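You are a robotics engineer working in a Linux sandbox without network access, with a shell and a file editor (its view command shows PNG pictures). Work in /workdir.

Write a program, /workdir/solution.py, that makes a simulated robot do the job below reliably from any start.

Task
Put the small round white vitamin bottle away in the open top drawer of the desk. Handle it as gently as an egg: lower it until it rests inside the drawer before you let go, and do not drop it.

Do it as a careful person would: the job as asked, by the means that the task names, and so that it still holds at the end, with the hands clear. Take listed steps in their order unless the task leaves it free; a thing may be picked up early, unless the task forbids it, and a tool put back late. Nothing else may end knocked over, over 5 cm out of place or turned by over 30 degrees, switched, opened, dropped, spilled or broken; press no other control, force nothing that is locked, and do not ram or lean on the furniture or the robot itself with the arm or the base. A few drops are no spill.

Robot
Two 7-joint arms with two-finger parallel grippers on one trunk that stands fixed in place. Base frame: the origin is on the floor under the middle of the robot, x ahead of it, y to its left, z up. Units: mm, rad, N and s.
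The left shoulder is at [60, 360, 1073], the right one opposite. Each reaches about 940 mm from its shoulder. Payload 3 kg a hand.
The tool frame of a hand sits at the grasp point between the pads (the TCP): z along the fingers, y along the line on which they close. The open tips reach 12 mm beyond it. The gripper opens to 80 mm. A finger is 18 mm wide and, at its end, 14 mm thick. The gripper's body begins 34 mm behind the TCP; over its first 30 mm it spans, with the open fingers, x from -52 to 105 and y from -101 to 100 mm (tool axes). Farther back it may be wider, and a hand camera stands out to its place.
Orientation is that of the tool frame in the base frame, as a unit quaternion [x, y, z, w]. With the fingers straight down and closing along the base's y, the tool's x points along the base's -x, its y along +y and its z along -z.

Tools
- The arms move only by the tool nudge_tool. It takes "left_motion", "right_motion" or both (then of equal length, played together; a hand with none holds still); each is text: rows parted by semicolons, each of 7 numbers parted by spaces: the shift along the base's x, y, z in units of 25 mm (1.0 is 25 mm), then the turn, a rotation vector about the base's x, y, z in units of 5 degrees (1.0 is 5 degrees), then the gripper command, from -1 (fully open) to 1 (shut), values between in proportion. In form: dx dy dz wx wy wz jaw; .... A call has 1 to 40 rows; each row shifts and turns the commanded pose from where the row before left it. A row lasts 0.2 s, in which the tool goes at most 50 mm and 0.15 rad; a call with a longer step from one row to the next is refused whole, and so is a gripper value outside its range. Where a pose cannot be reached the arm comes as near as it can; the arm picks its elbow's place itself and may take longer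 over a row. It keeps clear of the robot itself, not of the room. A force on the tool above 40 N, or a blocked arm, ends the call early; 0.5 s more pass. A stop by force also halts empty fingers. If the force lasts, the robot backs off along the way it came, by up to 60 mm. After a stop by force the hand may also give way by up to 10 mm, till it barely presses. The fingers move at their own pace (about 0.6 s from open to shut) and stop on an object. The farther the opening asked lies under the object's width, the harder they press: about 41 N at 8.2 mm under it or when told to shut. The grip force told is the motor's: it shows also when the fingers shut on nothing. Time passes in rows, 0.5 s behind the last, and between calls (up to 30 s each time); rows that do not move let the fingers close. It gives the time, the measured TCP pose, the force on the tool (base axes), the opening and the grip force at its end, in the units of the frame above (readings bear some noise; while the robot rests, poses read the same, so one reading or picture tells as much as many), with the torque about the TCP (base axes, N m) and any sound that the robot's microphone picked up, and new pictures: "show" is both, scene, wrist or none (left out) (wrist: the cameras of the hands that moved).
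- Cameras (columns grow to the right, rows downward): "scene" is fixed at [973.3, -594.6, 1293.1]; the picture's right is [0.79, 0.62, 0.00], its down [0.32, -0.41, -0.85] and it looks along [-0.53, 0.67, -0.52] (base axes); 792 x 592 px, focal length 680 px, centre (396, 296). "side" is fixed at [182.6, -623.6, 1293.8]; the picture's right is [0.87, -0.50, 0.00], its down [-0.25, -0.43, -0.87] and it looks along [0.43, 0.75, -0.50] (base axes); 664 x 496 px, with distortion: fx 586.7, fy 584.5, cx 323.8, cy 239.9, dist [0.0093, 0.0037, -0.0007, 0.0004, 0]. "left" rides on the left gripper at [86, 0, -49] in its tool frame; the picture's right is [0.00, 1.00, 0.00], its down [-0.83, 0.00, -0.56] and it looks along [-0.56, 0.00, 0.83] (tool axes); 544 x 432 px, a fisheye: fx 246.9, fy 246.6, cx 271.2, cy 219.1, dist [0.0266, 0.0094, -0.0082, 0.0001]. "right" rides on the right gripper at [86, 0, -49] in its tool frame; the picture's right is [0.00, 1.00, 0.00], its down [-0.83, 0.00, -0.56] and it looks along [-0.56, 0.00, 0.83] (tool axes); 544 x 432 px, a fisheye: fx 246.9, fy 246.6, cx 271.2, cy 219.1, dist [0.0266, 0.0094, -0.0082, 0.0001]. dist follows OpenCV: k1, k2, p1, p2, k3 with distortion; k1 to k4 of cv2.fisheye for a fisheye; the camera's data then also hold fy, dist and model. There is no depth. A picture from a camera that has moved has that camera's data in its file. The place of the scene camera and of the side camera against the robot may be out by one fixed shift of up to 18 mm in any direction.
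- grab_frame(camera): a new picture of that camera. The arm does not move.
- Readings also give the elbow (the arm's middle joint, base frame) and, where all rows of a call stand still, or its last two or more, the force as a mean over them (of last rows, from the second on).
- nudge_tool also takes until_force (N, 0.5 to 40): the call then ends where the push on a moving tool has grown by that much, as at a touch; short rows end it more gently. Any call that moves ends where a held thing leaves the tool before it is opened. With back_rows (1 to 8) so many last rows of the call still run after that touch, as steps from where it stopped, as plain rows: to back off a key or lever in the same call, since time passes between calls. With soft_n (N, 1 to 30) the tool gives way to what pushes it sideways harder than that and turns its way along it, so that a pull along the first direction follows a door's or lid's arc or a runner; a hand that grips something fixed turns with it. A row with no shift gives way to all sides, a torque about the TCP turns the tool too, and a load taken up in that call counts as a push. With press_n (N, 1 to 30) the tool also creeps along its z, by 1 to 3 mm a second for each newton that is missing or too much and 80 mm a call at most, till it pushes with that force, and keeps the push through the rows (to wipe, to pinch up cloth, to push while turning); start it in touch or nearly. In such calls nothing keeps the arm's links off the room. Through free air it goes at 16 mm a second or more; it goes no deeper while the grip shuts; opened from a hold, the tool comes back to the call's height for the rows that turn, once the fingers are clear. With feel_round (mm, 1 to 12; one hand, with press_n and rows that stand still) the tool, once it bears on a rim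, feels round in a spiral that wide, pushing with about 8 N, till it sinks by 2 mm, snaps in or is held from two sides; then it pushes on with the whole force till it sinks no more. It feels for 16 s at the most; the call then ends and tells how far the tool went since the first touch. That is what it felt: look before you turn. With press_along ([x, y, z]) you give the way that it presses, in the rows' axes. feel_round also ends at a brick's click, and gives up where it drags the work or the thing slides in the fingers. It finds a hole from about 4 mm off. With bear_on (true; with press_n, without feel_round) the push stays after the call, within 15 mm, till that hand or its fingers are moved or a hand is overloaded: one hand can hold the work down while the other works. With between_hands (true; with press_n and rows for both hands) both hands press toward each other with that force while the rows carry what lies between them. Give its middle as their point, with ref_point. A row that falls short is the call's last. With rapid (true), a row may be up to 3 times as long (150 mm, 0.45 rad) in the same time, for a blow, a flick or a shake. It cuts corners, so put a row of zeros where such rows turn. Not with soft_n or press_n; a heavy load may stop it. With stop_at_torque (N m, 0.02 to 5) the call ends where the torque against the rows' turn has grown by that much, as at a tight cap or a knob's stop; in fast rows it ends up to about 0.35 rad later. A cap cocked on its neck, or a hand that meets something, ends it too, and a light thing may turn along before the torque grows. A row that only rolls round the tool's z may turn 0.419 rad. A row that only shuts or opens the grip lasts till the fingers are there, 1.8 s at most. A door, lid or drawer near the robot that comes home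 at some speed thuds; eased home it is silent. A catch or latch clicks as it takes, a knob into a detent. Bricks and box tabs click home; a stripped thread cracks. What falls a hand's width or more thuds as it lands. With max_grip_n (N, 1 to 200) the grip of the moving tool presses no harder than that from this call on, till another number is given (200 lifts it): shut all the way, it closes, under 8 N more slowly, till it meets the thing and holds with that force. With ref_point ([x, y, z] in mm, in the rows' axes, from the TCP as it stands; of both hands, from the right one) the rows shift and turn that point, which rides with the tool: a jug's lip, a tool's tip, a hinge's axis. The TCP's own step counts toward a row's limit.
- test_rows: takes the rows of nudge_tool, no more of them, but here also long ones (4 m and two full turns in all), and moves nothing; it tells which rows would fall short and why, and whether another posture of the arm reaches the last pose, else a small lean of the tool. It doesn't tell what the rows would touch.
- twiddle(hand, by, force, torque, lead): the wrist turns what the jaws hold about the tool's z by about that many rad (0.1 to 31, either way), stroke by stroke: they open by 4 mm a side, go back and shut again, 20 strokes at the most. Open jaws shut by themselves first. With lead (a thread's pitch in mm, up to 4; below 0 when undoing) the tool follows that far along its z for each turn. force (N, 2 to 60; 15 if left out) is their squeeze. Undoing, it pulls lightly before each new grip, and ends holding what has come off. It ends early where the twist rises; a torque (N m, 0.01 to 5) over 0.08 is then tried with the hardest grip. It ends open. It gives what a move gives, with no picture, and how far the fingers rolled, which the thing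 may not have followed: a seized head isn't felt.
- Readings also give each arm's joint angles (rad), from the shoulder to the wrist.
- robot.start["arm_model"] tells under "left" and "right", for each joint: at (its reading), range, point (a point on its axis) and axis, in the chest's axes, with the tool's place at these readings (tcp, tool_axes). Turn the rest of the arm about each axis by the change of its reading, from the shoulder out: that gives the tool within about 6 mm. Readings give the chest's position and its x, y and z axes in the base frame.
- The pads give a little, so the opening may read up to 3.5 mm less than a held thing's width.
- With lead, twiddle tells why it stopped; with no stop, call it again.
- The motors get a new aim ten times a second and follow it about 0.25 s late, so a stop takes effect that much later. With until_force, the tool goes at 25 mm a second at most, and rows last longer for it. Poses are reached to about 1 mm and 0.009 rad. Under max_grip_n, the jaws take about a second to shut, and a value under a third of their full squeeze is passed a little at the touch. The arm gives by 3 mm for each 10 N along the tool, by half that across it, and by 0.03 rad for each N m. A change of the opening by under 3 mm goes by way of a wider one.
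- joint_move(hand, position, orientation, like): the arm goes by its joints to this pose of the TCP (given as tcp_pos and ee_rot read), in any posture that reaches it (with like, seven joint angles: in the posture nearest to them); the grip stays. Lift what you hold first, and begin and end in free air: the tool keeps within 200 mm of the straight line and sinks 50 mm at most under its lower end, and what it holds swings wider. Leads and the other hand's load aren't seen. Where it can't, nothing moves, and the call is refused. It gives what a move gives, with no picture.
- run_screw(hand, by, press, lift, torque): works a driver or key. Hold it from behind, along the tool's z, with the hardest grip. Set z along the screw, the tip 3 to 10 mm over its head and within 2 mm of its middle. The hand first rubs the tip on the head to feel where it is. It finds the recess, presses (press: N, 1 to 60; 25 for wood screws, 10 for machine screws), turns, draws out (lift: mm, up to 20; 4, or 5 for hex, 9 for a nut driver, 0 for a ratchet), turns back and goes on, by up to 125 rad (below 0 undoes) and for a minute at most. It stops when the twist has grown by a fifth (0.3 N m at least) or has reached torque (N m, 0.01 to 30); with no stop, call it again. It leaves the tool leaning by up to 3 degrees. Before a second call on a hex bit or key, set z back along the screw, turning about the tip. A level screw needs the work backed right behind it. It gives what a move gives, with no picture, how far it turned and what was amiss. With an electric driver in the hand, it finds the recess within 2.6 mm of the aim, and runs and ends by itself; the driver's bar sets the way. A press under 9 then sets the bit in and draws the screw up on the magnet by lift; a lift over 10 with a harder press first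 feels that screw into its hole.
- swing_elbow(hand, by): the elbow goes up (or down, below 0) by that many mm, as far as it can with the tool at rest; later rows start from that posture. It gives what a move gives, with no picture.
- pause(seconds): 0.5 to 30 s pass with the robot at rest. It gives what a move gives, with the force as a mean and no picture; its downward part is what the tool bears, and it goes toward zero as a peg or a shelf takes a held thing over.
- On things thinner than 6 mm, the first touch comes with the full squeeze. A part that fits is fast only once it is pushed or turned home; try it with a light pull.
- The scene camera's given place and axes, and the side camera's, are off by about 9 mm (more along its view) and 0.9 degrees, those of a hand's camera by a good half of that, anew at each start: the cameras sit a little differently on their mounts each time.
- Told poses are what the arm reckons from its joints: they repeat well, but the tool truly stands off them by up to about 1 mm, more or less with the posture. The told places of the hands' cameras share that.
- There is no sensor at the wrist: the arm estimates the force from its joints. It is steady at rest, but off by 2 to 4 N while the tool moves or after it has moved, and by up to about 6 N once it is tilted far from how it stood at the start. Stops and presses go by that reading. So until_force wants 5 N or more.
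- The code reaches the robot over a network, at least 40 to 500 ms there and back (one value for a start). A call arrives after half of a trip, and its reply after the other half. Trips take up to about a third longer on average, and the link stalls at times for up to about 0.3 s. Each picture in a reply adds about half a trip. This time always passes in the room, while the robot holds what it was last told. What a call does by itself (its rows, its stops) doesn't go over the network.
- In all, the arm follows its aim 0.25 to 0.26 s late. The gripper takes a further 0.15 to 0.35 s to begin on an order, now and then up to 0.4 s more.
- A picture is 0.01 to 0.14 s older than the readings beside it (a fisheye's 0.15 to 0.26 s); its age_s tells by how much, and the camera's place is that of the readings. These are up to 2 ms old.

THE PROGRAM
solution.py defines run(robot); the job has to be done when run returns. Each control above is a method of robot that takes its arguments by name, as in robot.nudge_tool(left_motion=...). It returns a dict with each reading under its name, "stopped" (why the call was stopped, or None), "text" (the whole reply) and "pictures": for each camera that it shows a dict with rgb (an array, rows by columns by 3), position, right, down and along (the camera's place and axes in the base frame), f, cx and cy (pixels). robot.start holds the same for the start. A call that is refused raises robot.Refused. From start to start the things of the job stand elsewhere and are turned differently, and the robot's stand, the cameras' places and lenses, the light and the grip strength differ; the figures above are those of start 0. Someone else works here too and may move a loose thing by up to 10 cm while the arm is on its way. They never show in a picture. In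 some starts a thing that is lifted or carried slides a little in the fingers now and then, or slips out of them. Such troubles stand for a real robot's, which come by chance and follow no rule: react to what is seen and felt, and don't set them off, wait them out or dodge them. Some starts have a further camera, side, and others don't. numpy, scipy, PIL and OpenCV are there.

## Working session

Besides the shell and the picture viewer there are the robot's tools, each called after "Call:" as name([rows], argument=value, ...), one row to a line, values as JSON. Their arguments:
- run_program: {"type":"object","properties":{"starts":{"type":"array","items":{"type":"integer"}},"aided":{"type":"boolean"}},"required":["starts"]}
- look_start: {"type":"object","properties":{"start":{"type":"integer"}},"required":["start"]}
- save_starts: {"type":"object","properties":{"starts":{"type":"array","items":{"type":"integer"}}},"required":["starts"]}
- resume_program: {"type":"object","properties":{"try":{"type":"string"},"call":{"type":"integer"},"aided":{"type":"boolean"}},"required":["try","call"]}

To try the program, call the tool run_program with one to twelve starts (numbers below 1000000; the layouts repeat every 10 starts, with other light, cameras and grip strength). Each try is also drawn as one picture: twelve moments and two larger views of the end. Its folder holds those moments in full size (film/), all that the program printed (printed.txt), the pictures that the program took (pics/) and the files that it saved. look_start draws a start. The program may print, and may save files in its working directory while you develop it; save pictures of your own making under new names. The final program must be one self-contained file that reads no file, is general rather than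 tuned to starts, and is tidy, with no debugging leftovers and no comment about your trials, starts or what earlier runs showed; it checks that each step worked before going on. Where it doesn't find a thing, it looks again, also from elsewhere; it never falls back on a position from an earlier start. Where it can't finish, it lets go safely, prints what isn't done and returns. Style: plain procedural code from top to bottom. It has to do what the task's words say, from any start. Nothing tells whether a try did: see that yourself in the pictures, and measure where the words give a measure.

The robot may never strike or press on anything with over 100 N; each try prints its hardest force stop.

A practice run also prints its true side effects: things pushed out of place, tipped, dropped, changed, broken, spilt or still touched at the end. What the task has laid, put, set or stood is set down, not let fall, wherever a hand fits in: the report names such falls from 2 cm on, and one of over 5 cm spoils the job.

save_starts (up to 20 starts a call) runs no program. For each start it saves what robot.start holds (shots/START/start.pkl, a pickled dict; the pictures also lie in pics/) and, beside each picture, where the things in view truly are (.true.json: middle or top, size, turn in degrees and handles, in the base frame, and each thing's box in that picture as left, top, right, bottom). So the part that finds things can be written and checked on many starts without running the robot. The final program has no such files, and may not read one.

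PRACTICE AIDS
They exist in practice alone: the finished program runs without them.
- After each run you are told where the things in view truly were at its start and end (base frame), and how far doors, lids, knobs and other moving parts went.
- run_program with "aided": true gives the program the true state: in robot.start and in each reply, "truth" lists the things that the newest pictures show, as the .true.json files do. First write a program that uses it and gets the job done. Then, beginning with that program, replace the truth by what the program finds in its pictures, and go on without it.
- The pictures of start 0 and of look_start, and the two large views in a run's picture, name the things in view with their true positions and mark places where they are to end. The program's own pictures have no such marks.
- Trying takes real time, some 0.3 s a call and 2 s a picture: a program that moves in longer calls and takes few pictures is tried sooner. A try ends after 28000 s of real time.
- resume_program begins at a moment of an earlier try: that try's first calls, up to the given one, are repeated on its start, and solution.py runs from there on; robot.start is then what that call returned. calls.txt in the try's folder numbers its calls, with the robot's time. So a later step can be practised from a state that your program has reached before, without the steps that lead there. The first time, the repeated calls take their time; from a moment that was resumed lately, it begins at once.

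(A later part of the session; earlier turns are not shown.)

Call:
run_program(starts=[115,123,4731,28452,90213,351764,600085,777776,812347,934568,15239,48120])

```text
start 115: the program ran to its end; ended at 86 s after 35 calls; force stops 0; side effects: none; picture: runs/015_start115/film.png
truly, at the start (base frame, mm): vitamin bottle middle [646.0, 95.0, 788.0], turned -14.0 degrees; top desk drawer top [711.0, -117.0, 567.0], turned -45.0 degrees; lid middle [646.0, 95.0, 830.0], turned -14.0 degrees; ballpoint pen middle [599.0, 410.0, 746.0], turned 14.0 degrees; drinking straw middle [594.0, 508.0, 844.0], turned -47.0 degrees; felt marker middle [584.0, 435.0, 746.0], turned -66.0 degrees; spare keycap middle [649.0, 403.0, 745.0], turned -10.0 degrees; plastic cup middle [611.0, 503.0, 820.0], turned -45.0 degrees; short pen middle [539.0, 476.0, 743.0], turned 73.0 degrees; marker cap middle [633.0, 457.0, 747.0], turned -66.0 degrees; earbud case lid middle [508.0, 499.0, 751.0], turned to -0.0 degrees (shut 0.0, open 105.0); empty earbud case middle [508.0, 499.0, 744.0], turned -15.0 degrees; memory stick middle [557.0, 550.0, 745.0], turned 155.0 degrees
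truly, at the end (base frame, mm): vitamin bottle middle [662.0, -177.0, 615.0], turned -151.0 degrees; top desk drawer top [711.0, -117.0, 567.0], turned -45.0 degrees; lid middle [662.0, -177.0, 657.0], turned -151.0 degrees; drinking straw middle [594.0, 508.0, 844.0], turned -47.0 degrees; top desk drawer middle [691.0, -137.0, 609.0], slid to 280.0 (shut 0.0, open 290.0); plastic cup middle [611.0, 503.0, 820.0], turned -45.0 degrees; earbud case lid middle [508.0, 499.0, 751.0], turned to -0.0 degrees (shut 0.0, open 105.0); empty earbud case middle [508.0, 499.0, 744.0], turned -15.0 degrees; short pen middle [539.0, 476.0, 743.0], turned 73.0 degrees; eraser middle [687.0, -150.0, 573.0], turned -46.0 degrees; usb stick middle [630.0, -198.0, 571.0], turned -50.0 degrees; felt marker middle [584.0, 435.0, 746.0], turned -66.0 degrees; highlighter middle [736.0, -92.0, 576.0], turned -42.0 degrees; memory stick middle [557.0, 550.0, 745.0], turned 155.0 degrees; ballpoint pen middle [599.0, 410.0, 746.0], turned 14.0 degrees; taped cardboard box middle [419.0, 733.0, 817.0], turned -45.0 degrees
truly, parts that move: earbud case lid turns from 0 (shut) to 105 (open) degrees: -0 at the start, -0 to -0 on the way, -0 at the end; top desk drawer slides from 0 (shut) to 290 (open) mm: 280 at the start, 280 to 280 on the way, 280 at the end; low d synth key slides from 0 (shut) to 6 (open) mm: -0 at the start, -0 to -0 on the way, -0 at the end; low c synth key slides from 0 (shut) to 6 (open) mm: -0 at the start, -0 to -0 on the way, -0 at the end; low e synth key slides from 0 (shut) to 6 (open) mm: -0 at the start, -0 to -0 on the way, -0 at the end; low g synth key slides from 0 (shut) to 6 (open) mm: -0 at the start, -0 to -0 on the way, -0 at the end; low a synth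 key slides from 0 (shut) to 6 (open) mm: -0 at the start, -0 to -0 on the way, -0 at the end; low f synth key slides from 0 (shut) to 6 (open) mm: -0 at the start, -0 to -0 on the way, -0 at the end
The bottle stands in the drawer.

start 123: the program ran to its end; ended at 84 s after 34 calls; force stops 0; side effects: none; picture: runs/015_start123/film.png
truly, at the start (base frame, mm): vitamin bottle middle [825.0, 52.0, 788.0], turned 6.0 degrees; top desk drawer top [520.0, -236.0, 567.0], turned -90.0 degrees; lid middle [825.0, 52.0, 830.0], turned 6.0 degrees; drinking straw middle [879.0, 288.0, 844.0], turned -92.0 degrees; plastic cup middle [888.0, 273.0, 820.0], turned -90.0 degrees; ballpoint pen middle [814.0, 216.0, 746.0], turned -31.0 degrees; spare keycap middle [844.0, 175.0, 745.0], turned -55.0 degrees; felt marker middle [820.0, 244.0, 746.0], turned -111.0 degrees; marker cap middle [871.0, 225.0, 747.0], turned -111.0 degrees; short pen middle [818.0, 305.0, 743.0], turned 28.0 degrees; desk mat middle [820.0, -550.0, 741.0], turned -90.0 degrees
truly, at the end (base frame, mm): vitamin bottle middle [441.0, -244.0, 615.0], turned 28.0 degrees; top desk drawer top [520.0, -236.0, 567.0], turned -90.0 degrees; lid middle [441.0, -244.0, 657.0], turned 28.0 degrees; top desk drawer middle [491.0, -236.0, 609.0], slid to 280.0 (shut 0.0, open 290.0); eraser middle [480.0, -242.0, 573.0], turned -91.0 degrees; usb stick middle [405.0, -236.0, 571.0], turned -95.0 degrees; highlighter middle [555.0, -236.0, 576.0], turned -87.0 degrees; usb stick middle [630.0, -242.0, 571.0], turned -83.0 degrees
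truly, parts that move: earbud case lid turns from 0 (shut) to 105 (open) degrees: -0 at the start, -0 to -0 on the way, -0 at the end; low c synth key slides from 0 (shut) to 6 (open) mm: -0 at the start, -0 to -0 on the way, -0 at the end; low d synth key slides from 0 (shut) to 6 (open) mm: -0 at the start, -0 to -0 on the way, -0 at the end; laptop control key slides from 0 (shut) to 1 (open) mm: -0 at the start, -0 to -0 on the way, -0 at the end; low c sharp synth key slides from 0 (shut) to 6 (open) mm: -0 at the start, -0 to -0 on the way, -0 at the end; laptop function key slides from 0 (shut) to 1 (open) mm: -0 at the start, -0 to -0 on the way, -0 at the end; low e synth key slides from 0 (shut) to 6 (open) mm: -0 at the start, -0 to -0 on the way, -0 at the end; low d sharp synth key slides from 0 (shut) to 6 (open) mm: -0 at the start, -0 to -0 on the way, -0 at the end
The bottle stands in the drawer.

start 4731: the program ran to its end; ended at 112 s after 55 calls; force stops 0; side effects: none; picture: runs/015_start4731/film.png
truly, at the start (base frame, mm): vitamin bottle middle [861.0, 85.0, 788.0], turned -58.0 degrees; top desk drawer top [570.0, -186.0, 567.0], turned -90.0 degrees; lid middle [861.0, 85.0, 830.0], turned -58.0 degrees; drinking straw middle [929.0, 338.0, 844.0], turned -92.0 degrees; ballpoint pen middle [864.0, 266.0, 746.0], turned -31.0 degrees; felt marker middle [870.0, 294.0, 746.0], turned -111.0 degrees; plastic cup middle [938.0, 323.0, 820.0], turned -90.0 degrees; spare keycap middle [894.0, 225.0, 745.0], turned -55.0 degrees
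truly, at the end (base frame, mm): vitamin bottle middle [491.0, -186.0, 615.0], turned 141.0 degrees; top desk drawer top [570.0, -186.0, 567.0], turned -90.0 degrees; lid middle [491.0, -186.0, 657.0], turned 141.0 degrees; top desk drawer middle [541.0, -186.0, 609.0], slid to 280.0 (shut 0.0, open 290.0); eraser middle [530.0, -192.0, 573.0], turned -91.0 degrees; usb stick middle [455.0, -186.0, 571.0], turned -95.0 degrees; highlighter middle [605.0, -186.0, 576.0], turned -87.0 degrees; usb stick middle [680.0, -192.0, 571.0], turned -83.0 degrees
truly, parts that move: low c synth key slides from 0 (shut) to 6 (open) mm: -0 at the start, -0 to -0 on the way, -0 at the end; low d synth key slides from 0 (shut) to 6 (open) mm: -0 at the start, -0 to -0 on the way, -0 at the end; earbud case lid turns from 0 (shut) to 105 (open) degrees: -0 at the start, -0 to -0 on the way, -0 at the end; laptop control key slides from 0 (shut) to 1 (open) mm: -0 at the start, -0 to -0 on the way, -0 at the end; low e synth key slides from 0 (shut) to 6 (open) mm: -0 at the start, -0 to -0 on the way, -0 at the end; low c sharp synth key slides from 0 (shut) to 6 (open) mm: -0 at the start, -0 to -0 on the way, -0 at the end; low d sharp synth key slides from 0 (shut) to 6 (open) mm: -0 at the start, -0 to -0 on the way, -0 at the end; low f synth key slides from 0 (shut) to 6 (open) mm: -0 at the start, -0 to -0 on the way, -0 at the end
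The bottle stands in the drawer.

start 28452: the program ran to its end; ended at 76 s after 34 calls; force stops 0; side effects: none; picture: runs/015_start28452/film.png
truly, at the start (base frame, mm): vitamin bottle middle [660.0, 171.0, 788.0], turned 55.0 degrees; top desk drawer top [711.0, -117.0, 567.0], turned -45.0 degrees; lid middle [660.0, 171.0, 830.0], turned 55.0 degrees; drinking straw middle [594.0, 508.0, 844.0], turned -47.0 degrees; plastic cup middle [612.0, 503.0, 820.0], turned -45.0 degrees; spare keycap middle [649.0, 403.0, 745.0], turned -10.0 degrees; ballpoint pen middle [600.0, 410.0, 746.0], turned 14.0 degrees; felt marker middle [584.0, 434.0, 746.0], turned -66.0 degrees; marker cap middle [633.0, 456.0, 747.0], turned -66.0 degrees; short pen middle [540.0, 476.0, 743.0], turned 73.0 degrees; earbud case lid middle [508.0, 499.0, 751.0], turned to -0.0 degrees (shut 0.0, open 105.0); empty earbud case middle [508.0, 499.0, 744.0], turned -15.0 degrees; laptop cable plug middle [856.0, 545.0, 918.0], turned -28.0 degrees; memory stick middle [557.0, 549.0, 745.0], turned 155.0 degrees; laptop control key middle [897.0, 531.0, 932.0], slid to -0.0 (shut 0.0, open 1.0); laptop function key middle [915.0, 521.0, 932.0], slid to -0.0 (shut 0.0, open 1.0)
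truly, at the end (base frame, mm): vitamin bottle middle [662.0, -179.0, 615.0], turned 33.0 degrees; top desk drawer top [711.0, -117.0, 567.0], turned -45.0 degrees; lid middle [662.0, -179.0, 657.0], turned 33.0 degrees; drinking straw middle [594.0, 508.0, 844.0], turned -47.0 degrees; top desk drawer middle [691.0, -138.0, 609.0], slid to 280.0 (shut 0.0, open 290.0); plastic cup middle [612.0, 503.0, 820.0], turned -45.0 degrees; earbud case lid middle [508.0, 499.0, 751.0], turned to -0.0 degrees (shut 0.0, open 105.0); empty earbud case middle [508.0, 499.0, 744.0], turned -15.0 degrees; short pen middle [540.0, 476.0, 743.0], turned 73.0 degrees; eraser middle [687.0, -150.0, 573.0], turned -46.0 degrees; usb stick middle [630.0, -199.0, 571.0], turned -50.0 degrees; felt marker middle [584.0, 434.0, 746.0], turned -66.0 degrees; highlighter middle [736.0, -93.0, 576.0], turned -42.0 degrees; memory stick middle [557.0, 549.0, 745.0], turned 155.0 degrees; ballpoint pen middle [600.0, 410.0, 746.0], turned 14.0 degrees; taped cardboard box middle [419.0, 733.0, 817.0], turned -45.0 degrees
truly, parts that move: earbud case lid turns from 0 (shut) to 105 (open) degrees: -0 at the start, -0 to -0 on the way, -0 at the end; laptop control key slides from 0 (shut) to 1 (open) mm: -0 at the start, -0 to -0 on the way, -0 at the end; laptop function key slides from 0 (shut) to 1 (open) mm: -0 at the start, -0 to -0 on the way, -0 at the end; low c synth key slides from 0 (shut) to 6 (open) mm: -0 at the start, -0 to -0 on the way, -0 at the end; low d synth key slides from 0 (shut) to 6 (open) mm: -0 at the start, -0 to -0 on the way, -0 at the end; low e synth key slides from 0 (shut) to 6 (open) mm: -0 at the start, -0 to -0 on the way, -0 at the end; low f synth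 key slides from 0 (shut) to 6 (open) mm: -0 at the start, -0 to -0 on the way, -0 at the end; low c sharp synth key slides from 0 (shut) to 6 (open) mm: -0 at the start, -0 to -0 on the way, -0 at the end
The bottle stands in the drawer.

start 90213: the program ran to its end; ended at 119 s after 48 calls; force stops 0; side effects: none; picture: runs/015_start90213/film.png
truly, at the start (base frame, mm): vitamin bottle middle [825.0, 52.0, 788.0], turned 6.0 degrees; top desk drawer top [520.0, -236.0, 567.0], turned -90.0 degrees; desk mat middle [820.0, -550.0, 741.0], turned -90.0 degrees; control key middle [886.0, -490.0, 765.0], slid to -0.0 (shut 0.0, open 4.0); system key middle [885.0, -514.0, 765.0], slid to -0.0 (shut 0.0, open 4.0)
truly, at the end (base frame, mm): vitamin bottle middle [441.0, -239.0, 615.0], turned 28.0 degrees; top desk drawer top [520.0, -236.0, 567.0], turned -90.0 degrees; lid middle [441.0, -239.0, 657.0], turned 28.0 degrees; top desk drawer middle [491.0, -236.0, 609.0], slid to 280.0 (shut 0.0, open 290.0); eraser middle [481.0, -243.0, 573.0], turned -91.0 degrees; usb stick middle [405.0, -236.0, 571.0], turned -95.0 degrees; highlighter middle [555.0, -236.0, 576.0], turned -87.0 degrees; usb stick middle [630.0, -242.0, 571.0], turned -83.0 degrees
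truly, parts that move: control key slides from 0 (shut) to 4 (open) mm: -0 at the start, -0 to -0 on the way, -0 at the end; system key slides from 0 (shut) to 4 (open) mm: -0 at the start, -0 to -0 on the way, -0 at the end; low c synth key slides from 0 (shut) to 6 (open) mm: -0 at the start, -0 to -0 on the way, -0 at the end; low d synth key slides from 0 (shut) to 6 (open) mm: -0 at the start, -0 to -0 on the way, -0 at the end; low c sharp synth key slides from 0 (shut) to 6 (open) mm: -0 at the start, -0 to -0 on the way, -0 at the end; low e synth key slides from 0 (shut) to 6 (open) mm: -0 at the start, -0 to -0 on the way, -0 at the end; earbud case lid turns from 0 (shut) to 105 (open) degrees: -0 at the start, -0 to -0 on the way, -0 at the end; laptop control key slides from 0 (shut) to 1 (open) mm: -0 at the start, -0 to -0 on the way, -0 at the end
The bottle stands in the drawer.

start 351764: the program ran to its end; ended at 80 s after 34 calls; force stops 0; side effects: none; picture: runs/015_start351764/film.png
truly, at the start (base frame, mm): vitamin bottle middle [554.0, 317.0, 788.0], turned 155.0 degrees; top desk drawer top [711.0, -47.0, 567.0], turned -45.0 degrees; lid middle [554.0, 317.0, 830.0], turned 155.0 degrees; drinking straw middle [594.0, 578.0, 844.0], turned -47.0 degrees; plastic cup middle [612.0, 573.0, 820.0], turned -45.0 degrees; ballpoint pen middle [600.0, 481.0, 746.0], turned 14.0 degrees; felt marker middle [584.0, 505.0, 746.0], turned -66.0 degrees; spare keycap middle [649.0, 473.0, 745.0], turned -10.0 degrees; marker cap middle [633.0, 527.0, 747.0], turned -66.0 degrees; short pen middle [540.0, 546.0, 743.0], turned 73.0 degrees; earbud case lid middle [508.0, 569.0, 751.0], turned to -0.0 degrees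 (shut 0.0, open 105.0); empty earbud case middle [508.0, 569.0, 744.0], turned -15.0 degrees; memory stick middle [557.0, 620.0, 745.0], turned 155.0 degrees; laptop cable plug middle [856.0, 616.0, 918.0], turned -28.0 degrees; mobile phone middle [694.0, 649.0, 744.0], turned -42.0 degrees; laptop control key middle [897.0, 602.0, 932.0], slid to -0.0 (shut 0.0, open 1.0)
truly, at the end (base frame, mm): vitamin bottle middle [661.0, -109.0, 615.0], turned 25.0 degrees; top desk drawer top [711.0, -47.0, 567.0], turned -45.0 degrees; lid middle [661.0, -109.0, 657.0], turned 25.0 degrees; top desk drawer middle [691.0, -67.0, 609.0], slid to 280.0 (shut 0.0, open 290.0); eraser middle [687.0, -79.0, 573.0], turned -46.0 degrees; usb stick middle [630.0, -128.0, 571.0], turned -50.0 degrees; highlighter middle [736.0, -22.0, 576.0], turned -42.0 degrees; usb stick middle [793.0, 27.0, 571.0], turned -38.0 degrees
truly, parts that move: earbud case lid turns from 0 (shut) to 105 (open) degrees: -0 at the start, -0 to -0 on the way, -0 at the end; laptop control key slides from 0 (shut) to 1 (open) mm: -0 at the start, -0 to -0 on the way, -0 at the end; low c synth key slides from 0 (shut) to 6 (open) mm: -0 at the start, -0 to -0 on the way, -0 at the end; low d synth key slides from 0 (shut) to 6 (open) mm: -0 at the start, -0 to -0 on the way, -0 at the end; top desk drawer slides from 0 (shut) to 290 (open) mm: 280 at the start, 280 to 280 on the way, 280 at the end; low a synth key slides from 0 (shut) to 6 (open) mm: -0 at the start, -0 to -0 on the way, -0 at the end; low g synth key slides from 0 (shut) to 6 (open) mm: -0 at the start, -0 to -0 on the way, -0 at the end; middle d synth key slides from 0 (shut) to 6 (open) mm: -0 at the start, -0 to -0 on the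 way, -0 at the end
The bottle stands in the drawer.

start 600085: the program ran to its end; ended at 78 s after 35 calls; force stops 0; side effects: none; picture: runs/015_start600085/film.png
truly, at the start (base frame, mm): vitamin bottle middle [646.0, 95.0, 788.0], turned -14.0 degrees; top desk drawer top [711.0, -117.0, 567.0], turned -45.0 degrees; lid middle [646.0, 95.0, 830.0], turned -14.0 degrees; drinking straw middle [594.0, 508.0, 844.0], turned -47.0 degrees; ballpoint pen middle [599.0, 410.0, 746.0], turned 14.0 degrees; spare keycap middle [649.0, 403.0, 745.0], turned -10.0 degrees; plastic cup middle [611.0, 503.0, 820.0], turned -45.0 degrees; felt marker middle [584.0, 435.0, 746.0], turned -66.0 degrees; marker cap middle [633.0, 457.0, 747.0], turned -66.0 degrees; short pen middle [539.0, 476.0, 743.0], turned 73.0 degrees; earbud case lid middle [508.0, 499.0, 751.0], turned to -0.0 degrees (shut 0.0, open 105.0)
truly, at the end (base frame, mm): vitamin bottle middle [656.0, -173.0, 615.0], turned -149.0 degrees; top desk drawer top [711.0, -117.0, 567.0], turned -45.0 degrees; lid middle [656.0, -173.0, 657.0], turned -149.0 degrees; drinking straw middle [594.0, 508.0, 844.0], turned -47.0 degrees; top desk drawer middle [691.0, -137.0, 609.0], slid to 280.0 (shut 0.0, open 290.0); plastic cup middle [611.0, 503.0, 820.0], turned -45.0 degrees; earbud case lid middle [508.0, 499.0, 751.0], turned to -0.0 degrees (shut 0.0, open 105.0); empty earbud case middle [508.0, 499.0, 744.0], turned -15.0 degrees; short pen middle [539.0, 476.0, 743.0], turned 73.0 degrees; eraser middle [687.0, -150.0, 573.0], turned -46.0 degrees; usb stick middle [630.0, -198.0, 571.0], turned -50.0 degrees; felt marker middle [584.0, 435.0, 746.0], turned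 -66.0 degrees; highlighter middle [736.0, -92.0, 576.0], turned -42.0 degrees; memory stick middle [557.0, 550.0, 745.0], turned 155.0 degrees; ballpoint pen middle [599.0, 410.0, 746.0], turned 14.0 degrees; taped cardboard box middle [419.0, 733.0, 817.0], turned -45.0 degrees
truly, parts that move: earbud case lid turns from 0 (shut) to 105 (open) degrees: -0 at the start, -0 to -0 on the way, -0 at the end; top desk drawer slides from 0 (shut) to 290 (open) mm: 280 at the start, 280 to 280 on the way, 280 at the end; low d synth key slides from 0 (shut) to 6 (open) mm: -0 at the start, -0 to -0 on the way, -0 at the end; low c synth key slides from 0 (shut) to 6 (open) mm: -0 at the start, -0 to -0 on the way, -0 at the end; low e synth key slides from 0 (shut) to 6 (open) mm: -0 at the start, -0 to -0 on the way, -0 at the end; low g synth key slides from 0 (shut) to 6 (open) mm: -0 at the start, -0 to -0 on the way, -0 at the end; low a synth key slides from 0 (shut) to 6 (open) mm: -0 at the start, -0 to -0 on the way, -0 at the end; low f synth key slides from 0 (shut) to 6 (open) mm: -0 at the start, -0 to -0 on the way, -0 at the end
The bottle stands in the drawer.

start 777776: the program ran to its end; ended at 2182 s after 740 calls; force stops 0; side effects: none; picture: runs/015_start777776/film.png
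truly, at the start (base frame, mm): vitamin bottle middle [706.0, 155.0, 788.0], turned -84.0 degrees; top desk drawer top [747.0, -82.0, 567.0], turned -45.0 degrees; lid middle [706.0, 155.0, 830.0], turned -84.0 degrees; drinking straw middle [630.0, 543.0, 844.0], turned -47.0 degrees; ballpoint pen middle [635.0, 446.0, 746.0], turned 14.0 degrees; plastic cup middle [647.0, 538.0, 820.0], turned -45.0 degrees; felt marker middle [619.0, 470.0, 746.0], turned -66.0 degrees; spare keycap middle [684.0, 438.0, 745.0], turned -10.0 degrees; marker cap middle [669.0, 492.0, 747.0], turned -66.0 degrees; short pen middle [575.0, 511.0, 743.0], turned 73.0 degrees; earbud case lid middle [544.0, 534.0, 751.0], turned to -0.0 degrees (shut 0.0, open 105.0); empty earbud case middle [544.0, 534.0, 744.0], turned -15.0 degrees
truly, at the end (base frame, mm): vitamin bottle middle [709.0, 149.0, 788.0], turned -81.0 degrees; top desk drawer top [747.0, -82.0, 567.0], turned -45.0 degrees; lid middle [709.0, 149.0, 830.0], turned -81.0 degrees; spare keycap middle [684.0, 438.0, 745.0], turned -10.0 degrees; ballpoint pen middle [635.0, 446.0, 746.0], turned 14.0 degrees; low d synth key middle [968.0, 343.0, 777.0], slid to -0.0 (shut 0.0, open 6.0); low c synth key middle [956.0, 360.0, 777.0], slid to -0.0 (shut 0.0, open 6.0); low e synth key middle [987.0, 332.0, 777.0], slid to -0.0 (shut 0.0, open 6.0); low f synth key middle [1000.0, 321.0, 777.0], slid to -0.0 (shut 0.0, open 6.0); low g synth key middle [1013.0, 304.0, 777.0], slid to -0.0 (shut 0.0, open 6.0); felt marker middle [619.0, 470.0, 746.0], turned -66.0 degrees; usb stick middle [829.0, -8.0, 571.0], turned -38.0 degrees; drinking straw middle [630.0, 543.0, 844.0], turned -47.0 degrees; low a synth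 key middle [1027.0, 291.0, 777.0], slid to -0.0 (shut 0.0, open 6.0); low c sharp synth key middle [982.0, 373.0, 781.0], slid to -0.0 (shut 0.0, open 6.0); top desk drawer middle [726.0, -102.0, 609.0], slid to 280.0 (shut 0.0, open 290.0)
truly, parts that move: earbud case lid turns from 0 (shut) to 105 (open) degrees: -0 at the start, -0 to -0 on the way, -0 at the end; top desk drawer slides from 0 (shut) to 290 (open) mm: 280 at the start, 280 to 280 on the way, 280 at the end; low d synth key slides from 0 (shut) to 6 (open) mm: -0 at the start, -0 to -0 on the way, -0 at the end; low c synth key slides from 0 (shut) to 6 (open) mm: -0 at the start, -0 to -0 on the way, -0 at the end; low e synth key slides from 0 (shut) to 6 (open) mm: -0 at the start, -0 to -0 on the way, -0 at the end; low f synth key slides from 0 (shut) to 6 (open) mm: -0 at the start, -0 to -0 on the way, -0 at the end; low g synth key slides from 0 (shut) to 6 (open) mm: -0 at the start, -0 to -0 on the way, -0 at the end; low a synth key slides from 0 (shut) to 6 (open) mm: -0 at the start, -0 to -0 on the way, -0 at the end
Not done: the bottle could not be taken.

start 812347: the program ran to its end; ended at 74 s after 34 calls; force stops 0; side effects: none; picture: runs/015_start812347/film.png
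truly, at the start (base frame, mm): vitamin bottle middle [541.0, 275.0, 788.0], turned -112.0 degrees; top desk drawer top [676.0, -82.0, 567.0], turned -45.0 degrees; lid middle [541.0, 275.0, 830.0], turned -112.0 degrees; drinking straw middle [559.0, 543.0, 844.0], turned -47.0 degrees; ballpoint pen middle [564.0, 446.0, 746.0], turned 14.0 degrees; spare keycap middle [614.0, 438.0, 745.0], turned -10.0 degrees; plastic cup middle [576.0, 538.0, 820.0], turned -45.0 degrees; felt marker middle [548.0, 470.0, 746.0], turned -66.0 degrees; marker cap middle [598.0, 492.0, 747.0], turned -66.0 degrees; short pen middle [504.0, 511.0, 743.0], turned 73.0 degrees; earbud case lid middle [473.0, 534.0, 751.0], turned to -0.0 degrees (shut 0.0, open 105.0); empty earbud case middle [473.0, 534.0, 744.0], turned -15.0 degrees
truly, at the end (base frame, mm): vitamin bottle middle [620.0, -137.0, 615.0], turned 122.0 degrees; top desk drawer top [676.0, -82.0, 567.0], turned -45.0 degrees; lid middle [620.0, -137.0, 657.0], turned 122.0 degrees; top desk drawer middle [656.0, -102.0, 609.0], slid to 280.0 (shut 0.0, open 290.0); eraser middle [652.0, -114.0, 573.0], turned -46.0 degrees; usb stick middle [595.0, -163.0, 571.0], turned -50.0 degrees; highlighter middle [701.0, -57.0, 576.0], turned -42.0 degrees; usb stick middle [758.0, -8.0, 571.0], turned -38.0 degrees
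truly, parts that move: earbud case lid turns from 0 (shut) to 105 (open) degrees: -0 at the start, -0 to -0 on the way, -0 at the end; low c synth key slides from 0 (shut) to 6 (open) mm: -0 at the start, -0 to -0 on the way, -0 at the end; low d synth key slides from 0 (shut) to 6 (open) mm: -0 at the start, -0 to -0 on the way, -0 at the end; top desk drawer slides from 0 (shut) to 290 (open) mm: 280 at the start, 280 to 280 on the way, 280 at the end; low a synth key slides from 0 (shut) to 6 (open) mm: -0 at the start, -0 to -0 on the way, -0 at the end; low g synth key slides from 0 (shut) to 6 (open) mm: -0 at the start, -0 to -0 on the way, -0 at the end; middle d synth key slides from 0 (shut) to 6 (open) mm: -0 at the start, -0 to -0 on the way, -0 at the end; low b synth key slides from 0 (shut) to 6 (open) mm: -0 at the start, -0 to -0 on the way, -0 at the end
The bottle stands in the drawer.

start 934568: the program ran to its end; ended at 138 s after 63 calls; force stops 0; side effects: none; picture: runs/015_start934568/film.png
truly, at the start (base frame, mm): vitamin bottle middle [571.0, 342.0, 788.0], turned 105.0 degrees; top desk drawer top [782.0, -47.0, 567.0], turned -45.0 degrees; lid middle [571.0, 342.0, 830.0], turned 105.0 degrees; drinking straw middle [665.0, 578.0, 844.0], turned -47.0 degrees; felt marker middle [654.0, 505.0, 746.0], turned -66.0 degrees; ballpoint pen middle [670.0, 481.0, 746.0], turned 14.0 degrees; plastic cup middle [682.0, 573.0, 820.0], turned -45.0 degrees; earbud case lid middle [579.0, 569.0, 751.0], turned to -0.0 degrees (shut 0.0, open 105.0); short pen middle [610.0, 546.0, 743.0], turned 73.0 degrees; empty earbud case middle [579.0, 569.0, 744.0], turned -15.0 degrees; spare keycap middle [720.0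, 473.0, 745.0], turned -10.0 degrees; marker cap middle [704.0, 527.0, 747.0], turned -66.0 degrees
truly, at the end (base frame, mm): vitamin bottle middle [734.0, -110.0, 615.0], turned 85.0 degrees; top desk drawer top [782.0, -47.0, 567.0], turned -45.0 degrees; lid middle [734.0, -110.0, 657.0], turned 85.0 degrees; top desk drawer middle [762.0, -67.0, 609.0], slid to 280.0 (shut 0.0, open 290.0); eraser middle [758.0, -79.0, 573.0], turned -46.0 degrees; usb stick middle [701.0, -128.0, 571.0], turned -50.0 degrees; drinking straw middle [665.0, 578.0, 844.0], turned -47.0 degrees; highlighter middle [807.0, -22.0, 576.0], turned -42.0 degrees; earbud case lid middle [579.0, 569.0, 751.0], turned to -0.0 degrees (shut 0.0, open 105.0); empty earbud case middle [579.0, 569.0, 744.0], turned -15.0 degrees; plastic cup middle [682.0, 573.0, 820.0], turned -45.0 degrees; short pen middle [610.0, 546.0, 743.0], turned 73.0 degrees; usb stick middle [864.0, 27.0, 571.0], turned -38.0 degrees; felt marker middle [654.0, 505.0, 746.0], turned -66.0 degrees; ballpoint pen middle [670.0, 481.0, 746.0], turned 14.0 degrees
truly, parts that move: earbud case lid turns from 0 (shut) to 105 (open) degrees: -0 at the start, -0 to -0 on the way, -0 at the end; low c synth key slides from 0 (shut) to 6 (open) mm: -0 at the start, -0 to -0 on the way, -0 at the end; low d synth key slides from 0 (shut) to 6 (open) mm: -0 at the start, -0 to -0 on the way, -0 at the end; top desk drawer slides from 0 (shut) to 290 (open) mm: 280 at the start, 280 to 280 on the way, 280 at the end; low a synth key slides from 0 (shut) to 6 (open) mm: -0 at the start, -0 to -0 on the way, -0 at the end; low g synth key slides from 0 (shut) to 6 (open) mm: -0 at the start, -0 to -0 on the way, -0 at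 the end; low b synth key slides from 0 (shut) to 6 (open) mm: -0 at the start, -0 to -0 on the way, -0 at the end; low f synth key slides from 0 (shut) to 6 (open) mm: -0 at the start, -0 to -0 on the way, -0 at the end
The bottle stands in the drawer.

start 15239: the program ran to its end; ended at 82 s after 34 calls; force stops 0; side effects: none; picture: runs/015_start15239/film.png
truly, at the start (base frame, mm): vitamin bottle middle [848.0, 334.0, 788.0], turned 53.0 degrees; top desk drawer top [747.0, -11.0, 567.0], turned -45.0 degrees; taped cardboard box middle [454.0, 840.0, 817.0], turned -45.0 degrees; earbud case lid middle [544.0, 605.0, 751.0], turned to -0.0 degrees (shut 0.0, open 105.0); drinking straw middle [630.0, 614.0, 844.0], turned -47.0 degrees; empty earbud case middle [544.0, 605.0, 744.0], turned -15.0 degrees; drawstring lens pouch middle [601.0, 772.0, 814.0], turned -45.0 degrees; plastic cup middle [647.0, 609.0, 820.0], turned -45.0 degrees; memory stick middle [592.0, 656.0, 745.0], turned 155.0 degrees; short pen middle [575.0, 582.0, 743.0], turned 73.0 degrees; felt marker middle [619.0, 541.0, 746.0], turned -66.0 degrees; folded pharmacy bag middle [662.0, 867.0, 835.0], turned -20.0 degrees; knotted carrier bag middle [518.0, 1013.0, 875.0], turned -45.0 degrees; top desk drawer middle [726.0, -31.0, 609.0], slid to 280.0 (shut 0.0, open 290.0); ballpoint pen middle [635.0, 516.0, 746.0], turned 14.0 degrees
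truly, at the end (base frame, mm): vitamin bottle middle [691.0, -67.0, 615.0], turned 13.0 degrees; top desk drawer top [747.0, -11.0, 567.0], turned -45.0 degrees; lid middle [691.0, -67.0, 657.0], turned 13.0 degrees; top desk drawer middle [726.0, -31.0, 609.0], slid to 280.0 (shut 0.0, open 290.0); eraser middle [723.0, -44.0, 573.0], turned -46.0 degrees; usb stick middle [665.0, -92.0, 571.0], turned -50.0 degrees; highlighter middle [771.0, 14.0, 576.0], turned -42.0 degrees; usb stick middle [829.0, 63.0, 571.0], turned -38.0 degrees
truly, parts that move: earbud case lid turns from 0 (shut) to 105 (open) degrees: -0 at the start, -0 to -0 on the way, -0 at the end; top desk drawer slides from 0 (shut) to 290 (open) mm: 280 at the start, 280 to 280 on the way, 280 at the end; low c synth key slides from 0 (shut) to 6 (open) mm: -0 at the start, -0 to -0 on the way, -0 at the end; low d synth key slides from 0 (shut) to 6 (open) mm: -0 at the start, -0 to -0 on the way, -0 at the end; low e synth key slides from 0 (shut) to 6 (open) mm: -0 at the start, -0 to -0 on the way, -0 at the end; low c sharp synth key slides from 0 (shut) to 6 (open) mm: -0 at the start, -0 to -0 on the way, -0 at the end; low f synth key slides from 0 (shut) to 6 (open) mm: -0 at the start, -0 to -0 on the way, -0 at the end; low d sharp synth key slides from 0 (shut) to 6 (open) mm: -0 at the start, -0 to -0 on the way, -0 at the end
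The bottle stands in the drawer.

start 48120: the program ran to its end; ended at 89 s after 35 calls; force stops 0; side effects: none; picture: runs/015_start48120/film.png
truly, at the start (base frame, mm): vitamin bottle middle [620.0, 141.0, 788.0], turned -164.0 degrees; top desk drawer top [711.0, -117.0, 567.0], turned -45.0 degrees; lid middle [620.0, 141.0, 830.0], turned -164.0 degrees; drinking straw middle [594.0, 508.0, 844.0], turned -47.0 degrees; plastic cup middle [612.0, 503.0, 820.0], turned -45.0 degrees; ballpoint pen middle [600.0, 410.0, 746.0], turned 14.0 degrees; spare keycap middle [649.0, 403.0, 745.0], turned -10.0 degrees; felt marker middle [584.0, 434.0, 746.0], turned -66.0 degrees; marker cap middle [633.0, 456.0, 747.0], turned -66.0 degrees; short pen middle [540.0, 476.0, 743.0], turned 73.0 degrees; earbud case lid middle [508.0, 499.0, 751.0], turned to -0.0 degrees (shut 0.0, open 105.0); empty earbud case middle [508.0, 499.0, 744.0], turned -15.0 degrees; laptop cable plug middle [856.0, 545.0, 918.0], turned -28.0 degrees
truly, at the end (base frame, mm): vitamin bottle middle [661.0, -181.0, 615.0], turned 55.0 degrees; top desk drawer top [711.0, -117.0, 567.0], turned -45.0 degrees; lid middle [661.0, -181.0, 657.0], turned 55.0 degrees; drinking straw middle [594.0, 508.0, 844.0], turned -47.0 degrees; top desk drawer middle [691.0, -138.0, 609.0], slid to 280.0 (shut 0.0, open 290.0); plastic cup middle [612.0, 503.0, 820.0], turned -45.0 degrees; earbud case lid middle [508.0, 499.0, 751.0], turned to -0.0 degrees (shut 0.0, open 105.0); empty earbud case middle [508.0, 499.0, 744.0], turned -15.0 degrees; short pen middle [540.0, 476.0, 743.0], turned 73.0 degrees; eraser middle [687.0, -150.0, 573.0], turned -46.0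 degrees; usb stick middle [630.0, -199.0, 571.0], turned -50.0 degrees; felt marker middle [584.0, 434.0, 746.0], turned -66.0 degrees; highlighter middle [736.0, -93.0, 576.0], turned -42.0 degrees; memory stick middle [557.0, 549.0, 745.0], turned 155.0 degrees; ballpoint pen middle [600.0, 410.0, 746.0], turned 14.0 degrees; taped cardboard box middle [419.0, 733.0, 817.0], turned -45.0 degrees
truly, parts that move: earbud case lid turns from 0 (shut) to 105 (open) degrees: -0 at the start, -0 to -0 on the way, -0 at the end; top desk drawer slides from 0 (shut) to 290 (open) mm: 280 at the start, 280 to 280 on the way, 280 at the end; low c synth key slides from 0 (shut) to 6 (open) mm: -0 at the start, -0 to -0 on the way, -0 at the end; low d synth key slides from 0 (shut) to 6 (open) mm: -0 at the start, -0 to -0 on the way, -0 at the end; low e synth key slides from 0 (shut) to 6 (open) mm: -0 at the start, -0 to -0 on the way, -0 at the end; low f synth key slides from 0 (shut) to 6 (open) mm: -0 at the start, -0 to -0 on the way, -0 at the end; low g synth key slides from 0 (shut) to 6 (open) mm: -0 at the start, -0 to -0 on the way, -0 at the end; low a synth key slides from 0 (shut) to 6 (open) mm: -0 at the start, -0 to -0 on the way, -0 at the end
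The bottle stands in the drawer.
```

```bash
cd /workdir && python rep.py 015 | cut -c1-700; head -90 runs/015_start777776/trace.txt | cut -c1-260
```

```text
015_start115 P:r,38,0,T lv737.75 P:r,-12,0,T btw0.53 grip hold[0.0, 0.0, 0.0, 1.33, 0.54, -1.21, 87.0] room25.4 u90.0 v-6 T0.0 pads [0.69 0.2  0.15] fin0.9 | j3 0.8 j7 -3.1
015_start123 P:l,-191,-5,T lv738.88 P:l,-201,-15,T btw0.8 grip room25.4 u82.0 v-9 T0.3 pads [0.88 0.17 0.14] fin0.97 | j3 0.7 j7 -3.0
015_start15239 P:l,-162,-5,T lv743. P:l,-101,-10,T btw0.57 grip room24.7 u88.5 v0 T0.1 pads [0.87 0.2  0.13] fin0.97 | j3 0.7 j7 -2.0
015_start28452 P:r,40,0,T lv739.25 P:r,-128,-10,T btw0.74 grip room25.2 u87.0 v-9 T-0.1 pads [0.92 0.14 0.12] fin0.97 | j3 0.7 j7 -3.3
015_start351764 P:l,-6,0,T lv741.31 P:l,-4,0,T btw0.93 grip room25.0 u88.0 v-9 T0.0 pads [0.77 0.25 0.26] fin0.96 | j3 1.0 j7 -1.7
015_start4731 P:l,-18,25,F lv740.75 P:l,-19,20,F btw0.68 grip T0.1 pads [0.94 0.26 0.33] again P:l,-22,0,T btw0.91 grip room24.7 u88.5 v1 T0.1 pads [0.67 0.2  0.17] fin0.89 | j3 0.6 j7 -2.3
015_start48120 P:r,41,0,T lv739.25 P:r,-8,0,T btw0.84 grip room25.2 u89.0 v-9 T0.2 pads [0.56 0.28 0.15] fin0.89 | j3 0.7 j7 -3.1
015_start600085 P:r,37,0,T lv738.69 P:r,-12,0,T btw0.73 grip room25.2 u88.0 v-2 T0.2 pads [0.75 0.19 0.16] fin0.91 | j3 0.8 j7 -3.1
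015_start777776 P:r,-141,-15,T lv738.69 P:r,-141,-15,T btw0.84 grip room23.0 u72.5 v9 T7.7 room4.5 u72.5 v7 T11.7 room19.5 u104.0 v0 T12.8 room26.6 u93.0 v-9 T14.8 room26.7 u93.0 v-7 T12.4 room26.7 u93.0 v-5 T14.4 T-0.1 pads [0.85 0.13 0.17] again P:r,-131,-15,T btw0.91 grip room26.4 u93.0 v-7 T12.2 room26.5 u93.0 v-9 T13.4 room26.7 u92.5 v-9 T12.3 room26.4 u93.0 v-3 T14.9 room26.4 u93.0 v-5 T12.3 room26.4 u93.0 v-8 T15.3 T0.1 pads [0.92 0.11 0.15] again P:r,-131,-15,T btw0.89 grip room26.4 u93.0 v-6 T12.4 room26.4 u92.5 v-5 T12.1 room26.4 u93.0 v-5 T12.6 room26.7 u103.0 v-9 T15.7 room26.5 u103.5 v-9 T13.2 room26.7 u103.0 v-9 T15.4 T0.4 pads [0.92 0.07 0.16] again P:r,-131,-15,T btw0.87 grip
015_start812347 P:l,-10,0,T lv742.44 P:l,-10,0,T btw0.91 grip room24.4 u86.5 v-0 T0.0 pads [0.83 0.19 0.12] fin0.93 | j3 1.0 j7 -1.7
015_start90213 P:l,-202,-15,T lv740.19 P:l,-201,-15,T btw0.73 grip room12.9 u72.5 v9 T11.8 room21.2 u88.5 v9 T7.1 room25.9 u85.0 v-3 T0.2 pads [0.98 0.18 0.12] fin0.99 | j3 0.5 j7 -3.0
015_start934568 P:l,-2,0,F lv738.12 P:l,-2,0,F btw0.64 grip hold[0.0, 0.0, -2.67, 1.67, 0.83, -2.32, 85.53] T2.67 pads [0.87 0.18 0.12] again P:r,-133,-15,T lv737.38 P:r,-133,-15,T btw0.54 grip room25.7 u89.0 v-9 T0.1 pads [0.92 0.12 0.15] fin0.96 | j3 1.1 j7 -3.4
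drawer [ 626.   -198.    567.     45.08  216.75] 0.8044025
plan [709.56 157.19 740.  ] ('right', -141.4728814347973, -15, True)
    l 3.6 [399.7, 432.3, 1098.0] F [0.1, 0.0, 1.0] w 80.0 0.1 q -0.2,-0.7,0.0,2.6,0.0,1.2,-0.2  
    l 5.0 [400.7, 431.4, 1098.2] F [-0.94, 0.01, -0.24] w 80.0 0.0 q -0.2,-0.7,0.0,2.6,0.0,1.2,-0.2  
  off [ 0.7 -0.6  0.2] 0.38
    r 7.9 [652.3, 112.2, 1009.5] F [2.1, 1.3, 1.3] w 80.0 0.1 q 0.7,0.9,0.0,0.8,-0.1,1.5,-0.7  
    r 9.4 [652.8, 111.9, 1010.8] F [1.87, 1.5, 0.89] w 80.0 0.0 q 0.7,0.9,0.0,0.8,-0.1,1.5,-0.7  
  off [ 0.08 -0.03  0.8 ] 0.14
    r 13.1 [654.2, 113.6, 970.5] F [1.9, -0.4, -0.7] w 80.0 0.1 q 0.7,0.8,-0.0,1.1,0.0,1.2,0.8  
    r 14.6 [655.3, 113.3, 969.4] F [1.2, 1.56, -1.16] w 80.0 0.0 q 0.7,0.8,-0.0,1.1,0.0,1.2,0.8  
  off [ 0.5  -0.29 -0.6 ] 0.26
    r 17.6 [678.3, 132.2, 959.8] F [0.9, 1.4, 0.0] w 80.0 0.1 q 1.0,0.7,-0.4,1.5,0.4,0.6,-0.3  
    r 19.0 [678.3, 132.2, 959.8] F [1.1, 1.59, 0.67] w 80.0 0.0 q 1.0,0.7,-0.4,1.5,0.4,0.6,-0.2  
  off [ 0.03 -0.07 -0.2 ] 0.19
seen [705.81 153.81 740.  ] 0.99
located 3 [706.19 154.19 740.  ] 0.98 free [706.56 154.56 738.69]
level [706.56 154.56 738.69] 0.98
mount right [-0.82  4.96 -4.08  0.01  0.59 -0.43] drawer [ 628.75 -199.5   567.     44.92  220.25] 0.8070723
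seen [706. 154. 740.] 0.99
located 3 [706.56 154.56 740.  ] 0.98 free [706.56 154.56 739.81]
plan [706.56 154.56 740.  ] ('right', -141.4857032347527, -15, True)
    r 25.2 [706.9, 154.9, 960.2] F [0.5, 1.0, 0.3] w 80.0 0.1 q 0.5,0.9,0.2,1.0,-0.2,1.0,-3.1  
    r 26.7 [706.4, 154.6, 960.1] F [1.45, 0.78, 0.75] w 80.0 0.1 q 0.5,0.9,0.2,1.0,-0.2,0.9,-3.1  
  off [-0.16  0.04  0.1 ] 0.17
    r 31.6 [706.2, 154.3, 871.7] F [1.22, 1.21, 1.0] w 80.0 0.0 q 0.5,1.0,0.2,1.1,-0.3,0.8,-3.0  
  off [-0.36 -0.26 -0.8 ] 0.58
seen [706.94 154.56 740.  ] 0.93
located 4 [706.75 154.56 740.  ] 0.93 free [706.75 154.56 740.  ]
    r 35.3 [707.0, 154.3, 827.4] F [1.85, 1.17, 1.02] w 80.0 0.0 q 0.5,1.1,0.2,1.0,-0.3,0.8,-3.0  
  off [ 0.25 -0.26 -0.1 ] 0.18
between [-0.33 -0.33 87.5   0.  ] 0.84
    r 38.9 [707.0, 154.4, 827.5] F [1.83, 1.64, 0.32] w 50.3 0.1 q 0.5,1.1,0.2,1.0,-0.3,0.8,-3.0  
    r 41.4 [706.9, 154.4, 827.5] F [2.5, 1.96, -0.24] w 39.0 10.3 q 0.5,1.1,0.2,1.0,-0.3,0.8,-3.0  
hold [ 0.02 87.5 ] [ 0.    0.33 86.83  0.33] 0.84
    r 44.4 [707.2, 154.3, 855.7] F [0.63, -0.15, -0.99] w 39.0 10.6 q 0.5,1.1,0.2,1.0,-0.3,0.8,-3.0  
  off [ 0.44 -0.27  0.2 ] 0.26
    r 48.3 [787.8, 2.1, 856.4] F [0.51, 0.69, -0.79] w 39.0 10.3 q 0.3,1.0,0.2,1.2,-0.2,0.7,-3.1  
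  off [-0.53  0.12  0.9 ] 0.09
    r 52.6 [669.5, -159.8, 853.7] F [1.89, 1.3, 0.86] w 39.0 10.1 q 0.0,0.5,0.3,2.1,-0.2,0.3,-3.3  
  off [ 0.37 -0.56 -1.8 ] 0.14
    r 56.3 [669.1, -160.1, 795.6] F [1.84, 1.22, -0.66] w 39.0 10.4 q 0.1,0.7,0.2,2.0,-0.2,0.2,-3.3  
  off [-0.03 -0.86  1.1 ] 0.14
in hand [0.   0.   0.33 0.33] 0.91 [-0.88 87.5 ]
drawer [ 642.5  -186.    567.     44.83  220.25] 0.4259886
spot [ 687.92 -128.86  567.  ] 22.989128 (72.49999999999994, 8.500000000000057, array(0.))
    r 59.1 [687.1, -129.1, 794.4] F [0.48, 0.47, -0.38] w 39.0 10.7 q 0.1,0.7,0.2,1.9,-0.2,0.3,-3.2  
  off [-0.09  0.23 -0.1 ] 0.41
    r 65.4 [686.9, -129.0, 669.5] F [1.71, 1.02, 0.89] w 39.0 10.7 q 0.2,1.0,0.1,1.7,-0.3,0.1,-3.2  
  off [-0.29  0.33 -1.  ] 0.16
    r 69.2 [687.4, -128.8, 662.2] F [1.9, 0.0, 2.3] w 39.0 9.5 q 0.2,1.0,0.1,1.7,-0.3,0.1,-3.2 stopped in row 14 (right hand): the force on the tool changed by as much as was asked; the commanded pose now  
touch True 7.7
    r 73.9 [687.3, -128.7, 794.3] F [0.95, 1.27, -0.23] w 39.0 10.5 q 0.1,0.7,0.2,1.9,-0.3,0.3,-3.2  
  off [ 0.11  0.63 -0.2 ] 0.34
    r 75.9 [681.8, -146.8, 794.9] F [1.25, 2.03, -1.2] w 39.0 10.4 q 0.1,0.7,0.2,2.0,-0.3,0.3,-3.2  
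  off [-0.39 -0.51  0.4 ] 0.18
in hand [0.   0.   0.67 0.67] 0.91 [-1.52 87.5 ]
drawer [ 656.25 -173.    567.     45.17  220.25] 0.42824554
spot [ 702.4  -116.65  567.  ] 4.486472 (72.50000000000006, 6.999999999999922, array(0.))
    r 78.8 [701.6, -117.1, 794.2] F [1.62, -0.59, -1.87] w 39.0 10.6 q 0.1,0.8,0.2,1.8,-0.3,0.3,-3.2  
  off [ 0.48  0.38 -0.3 ] 0.18
    r 85.1 [701.4, -116.8, 671.9] F [1.41, 1.13, 0.34] w 39.0 9.8 q 0.2,1.0,0.2,1.7,-0.3,0.2,-3.2  
  off [0.28 0.68 1.4 ] 0.18
    r 88.2 [701.5, -116.4, 666.2] F [1.1, 1.8, 2.4] w 39.0 11.1 q 0.2,1.1,0.2,1.7,-0.3,0.2,-3.2 stopped in row 11 (right hand): the force on the tool changed by as much as was asked; the commanded pose now  
touch True 11.7
    r 92.9 [701.4, -118.7, 793.3] F [1.57, 1.63, -1.71] w 39.0 10.6 q 0.1,0.8,0.2,1.8,-0.3,0.3,-3.2  
  off [ 0.28 -1.22 -1.2 ] 0.37
    r 95.0 [695.1, -133.8, 794.5] F [1.76, 2.02, -0.38] w 39.0 9.9 q 0.1,0.7,0.2,1.9,-0.3,0.3,-3.2  
  off [-0.06 -0.4   0.  ] 0.46
in hand [0.   0.   0.   0.33] 0.93 [-0.73 87.5 ]
drawer [ 668.5  -160.5   567.     44.92  220.25] 0.39635247
spot [742.15 -87.07 567.  ] 19.498693 (103.99999999999997, 2.842170943040401e-14, array(0.))
    r 98.4 [739.5, -89.0, 794.9] F [0.5, -0.25, -0.41] w 39.0 10.3 q 0.2,0.9,0.2,1.6,-0.3,0.4,-3.2  
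  off [-0.61 -0.12  0.4 ] 0.36
    r 104.7 [740.1, -88.6, 669.4] F [1.66, -0.81, 0.65] w 39.0 10.3 q 0.2,1.2,0.2,1.4,-0.3,0.3,-3.2  
  off [-0.01  0.28 -1.1 ] 0.36
    r 107.3 [740.8, -88.2, 667.3] F [2.5, 0.0, 0.9] w 39.0 10.7 q 0.2,1.2,0.2,1.4,-0.3,0.3,-3.2 stopped in row 9 (right hand): the force on the tool changed by as much as was asked; the commanded pose now l 
touch True 12.8
    r 111.8 [739.8, -89.1, 794.9] F [0.98, 0.44, -0.98] w 39.0 10.2 q 0.1,0.9,0.3,1.6,-0.3,0.4,-3.2  
  off [-0.31 -0.22  0.4 ] 0.49
    r 114.8 [708.9, -119.8, 794.9] F [3.24, 1.18, 0.41] w 39.0 10.5 q 0.1,0.8,0.2,1.8,-0.3,0.4,-3.2  
  off [0.65 0.85 0.4 ] 0.49
in hand [ 0.    0.    0.67 -0.33] 0.92 [ 0.  87.5]
drawer [ 681.5  -147.75  567.     45.08  220.25] 0.36870962
spot [753.54 -88.25 567.  ] 26.603685 (93.00000000000006, -9.000000000000043, array(0.))
    r 118.3 [754.9, -87.3, 794.4] F [-0.33, -0.05, -0.14] w 39.0 10.4 q 0.1,0.9,0.2,1.6,-0.3,0.5,-3.2  
  off [-0.05 -0.47 -0.1 ] 0.64
    r 124.6 [755.1, -87.2, 670.0] F [1.53, 0.84, 1.77] w 39.0 10.7 q 0.2,1.2,0.2,1.4,-0.3,0.4,-3.2  
  off [ 0.15 -0.37 -0.5 ] 0.39
    r 127.0 [755.2, -87.3, 669.3] F [1.1, 1.2, 2.5] w 39.0 10.3 q 0.2,1.2,0.2,1.4,-0.3,0.3,-3.2 stopped in row 8 (right hand): the force on the tool changed by as much as was asked; the commanded pose now l 
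touch True 14.8
```

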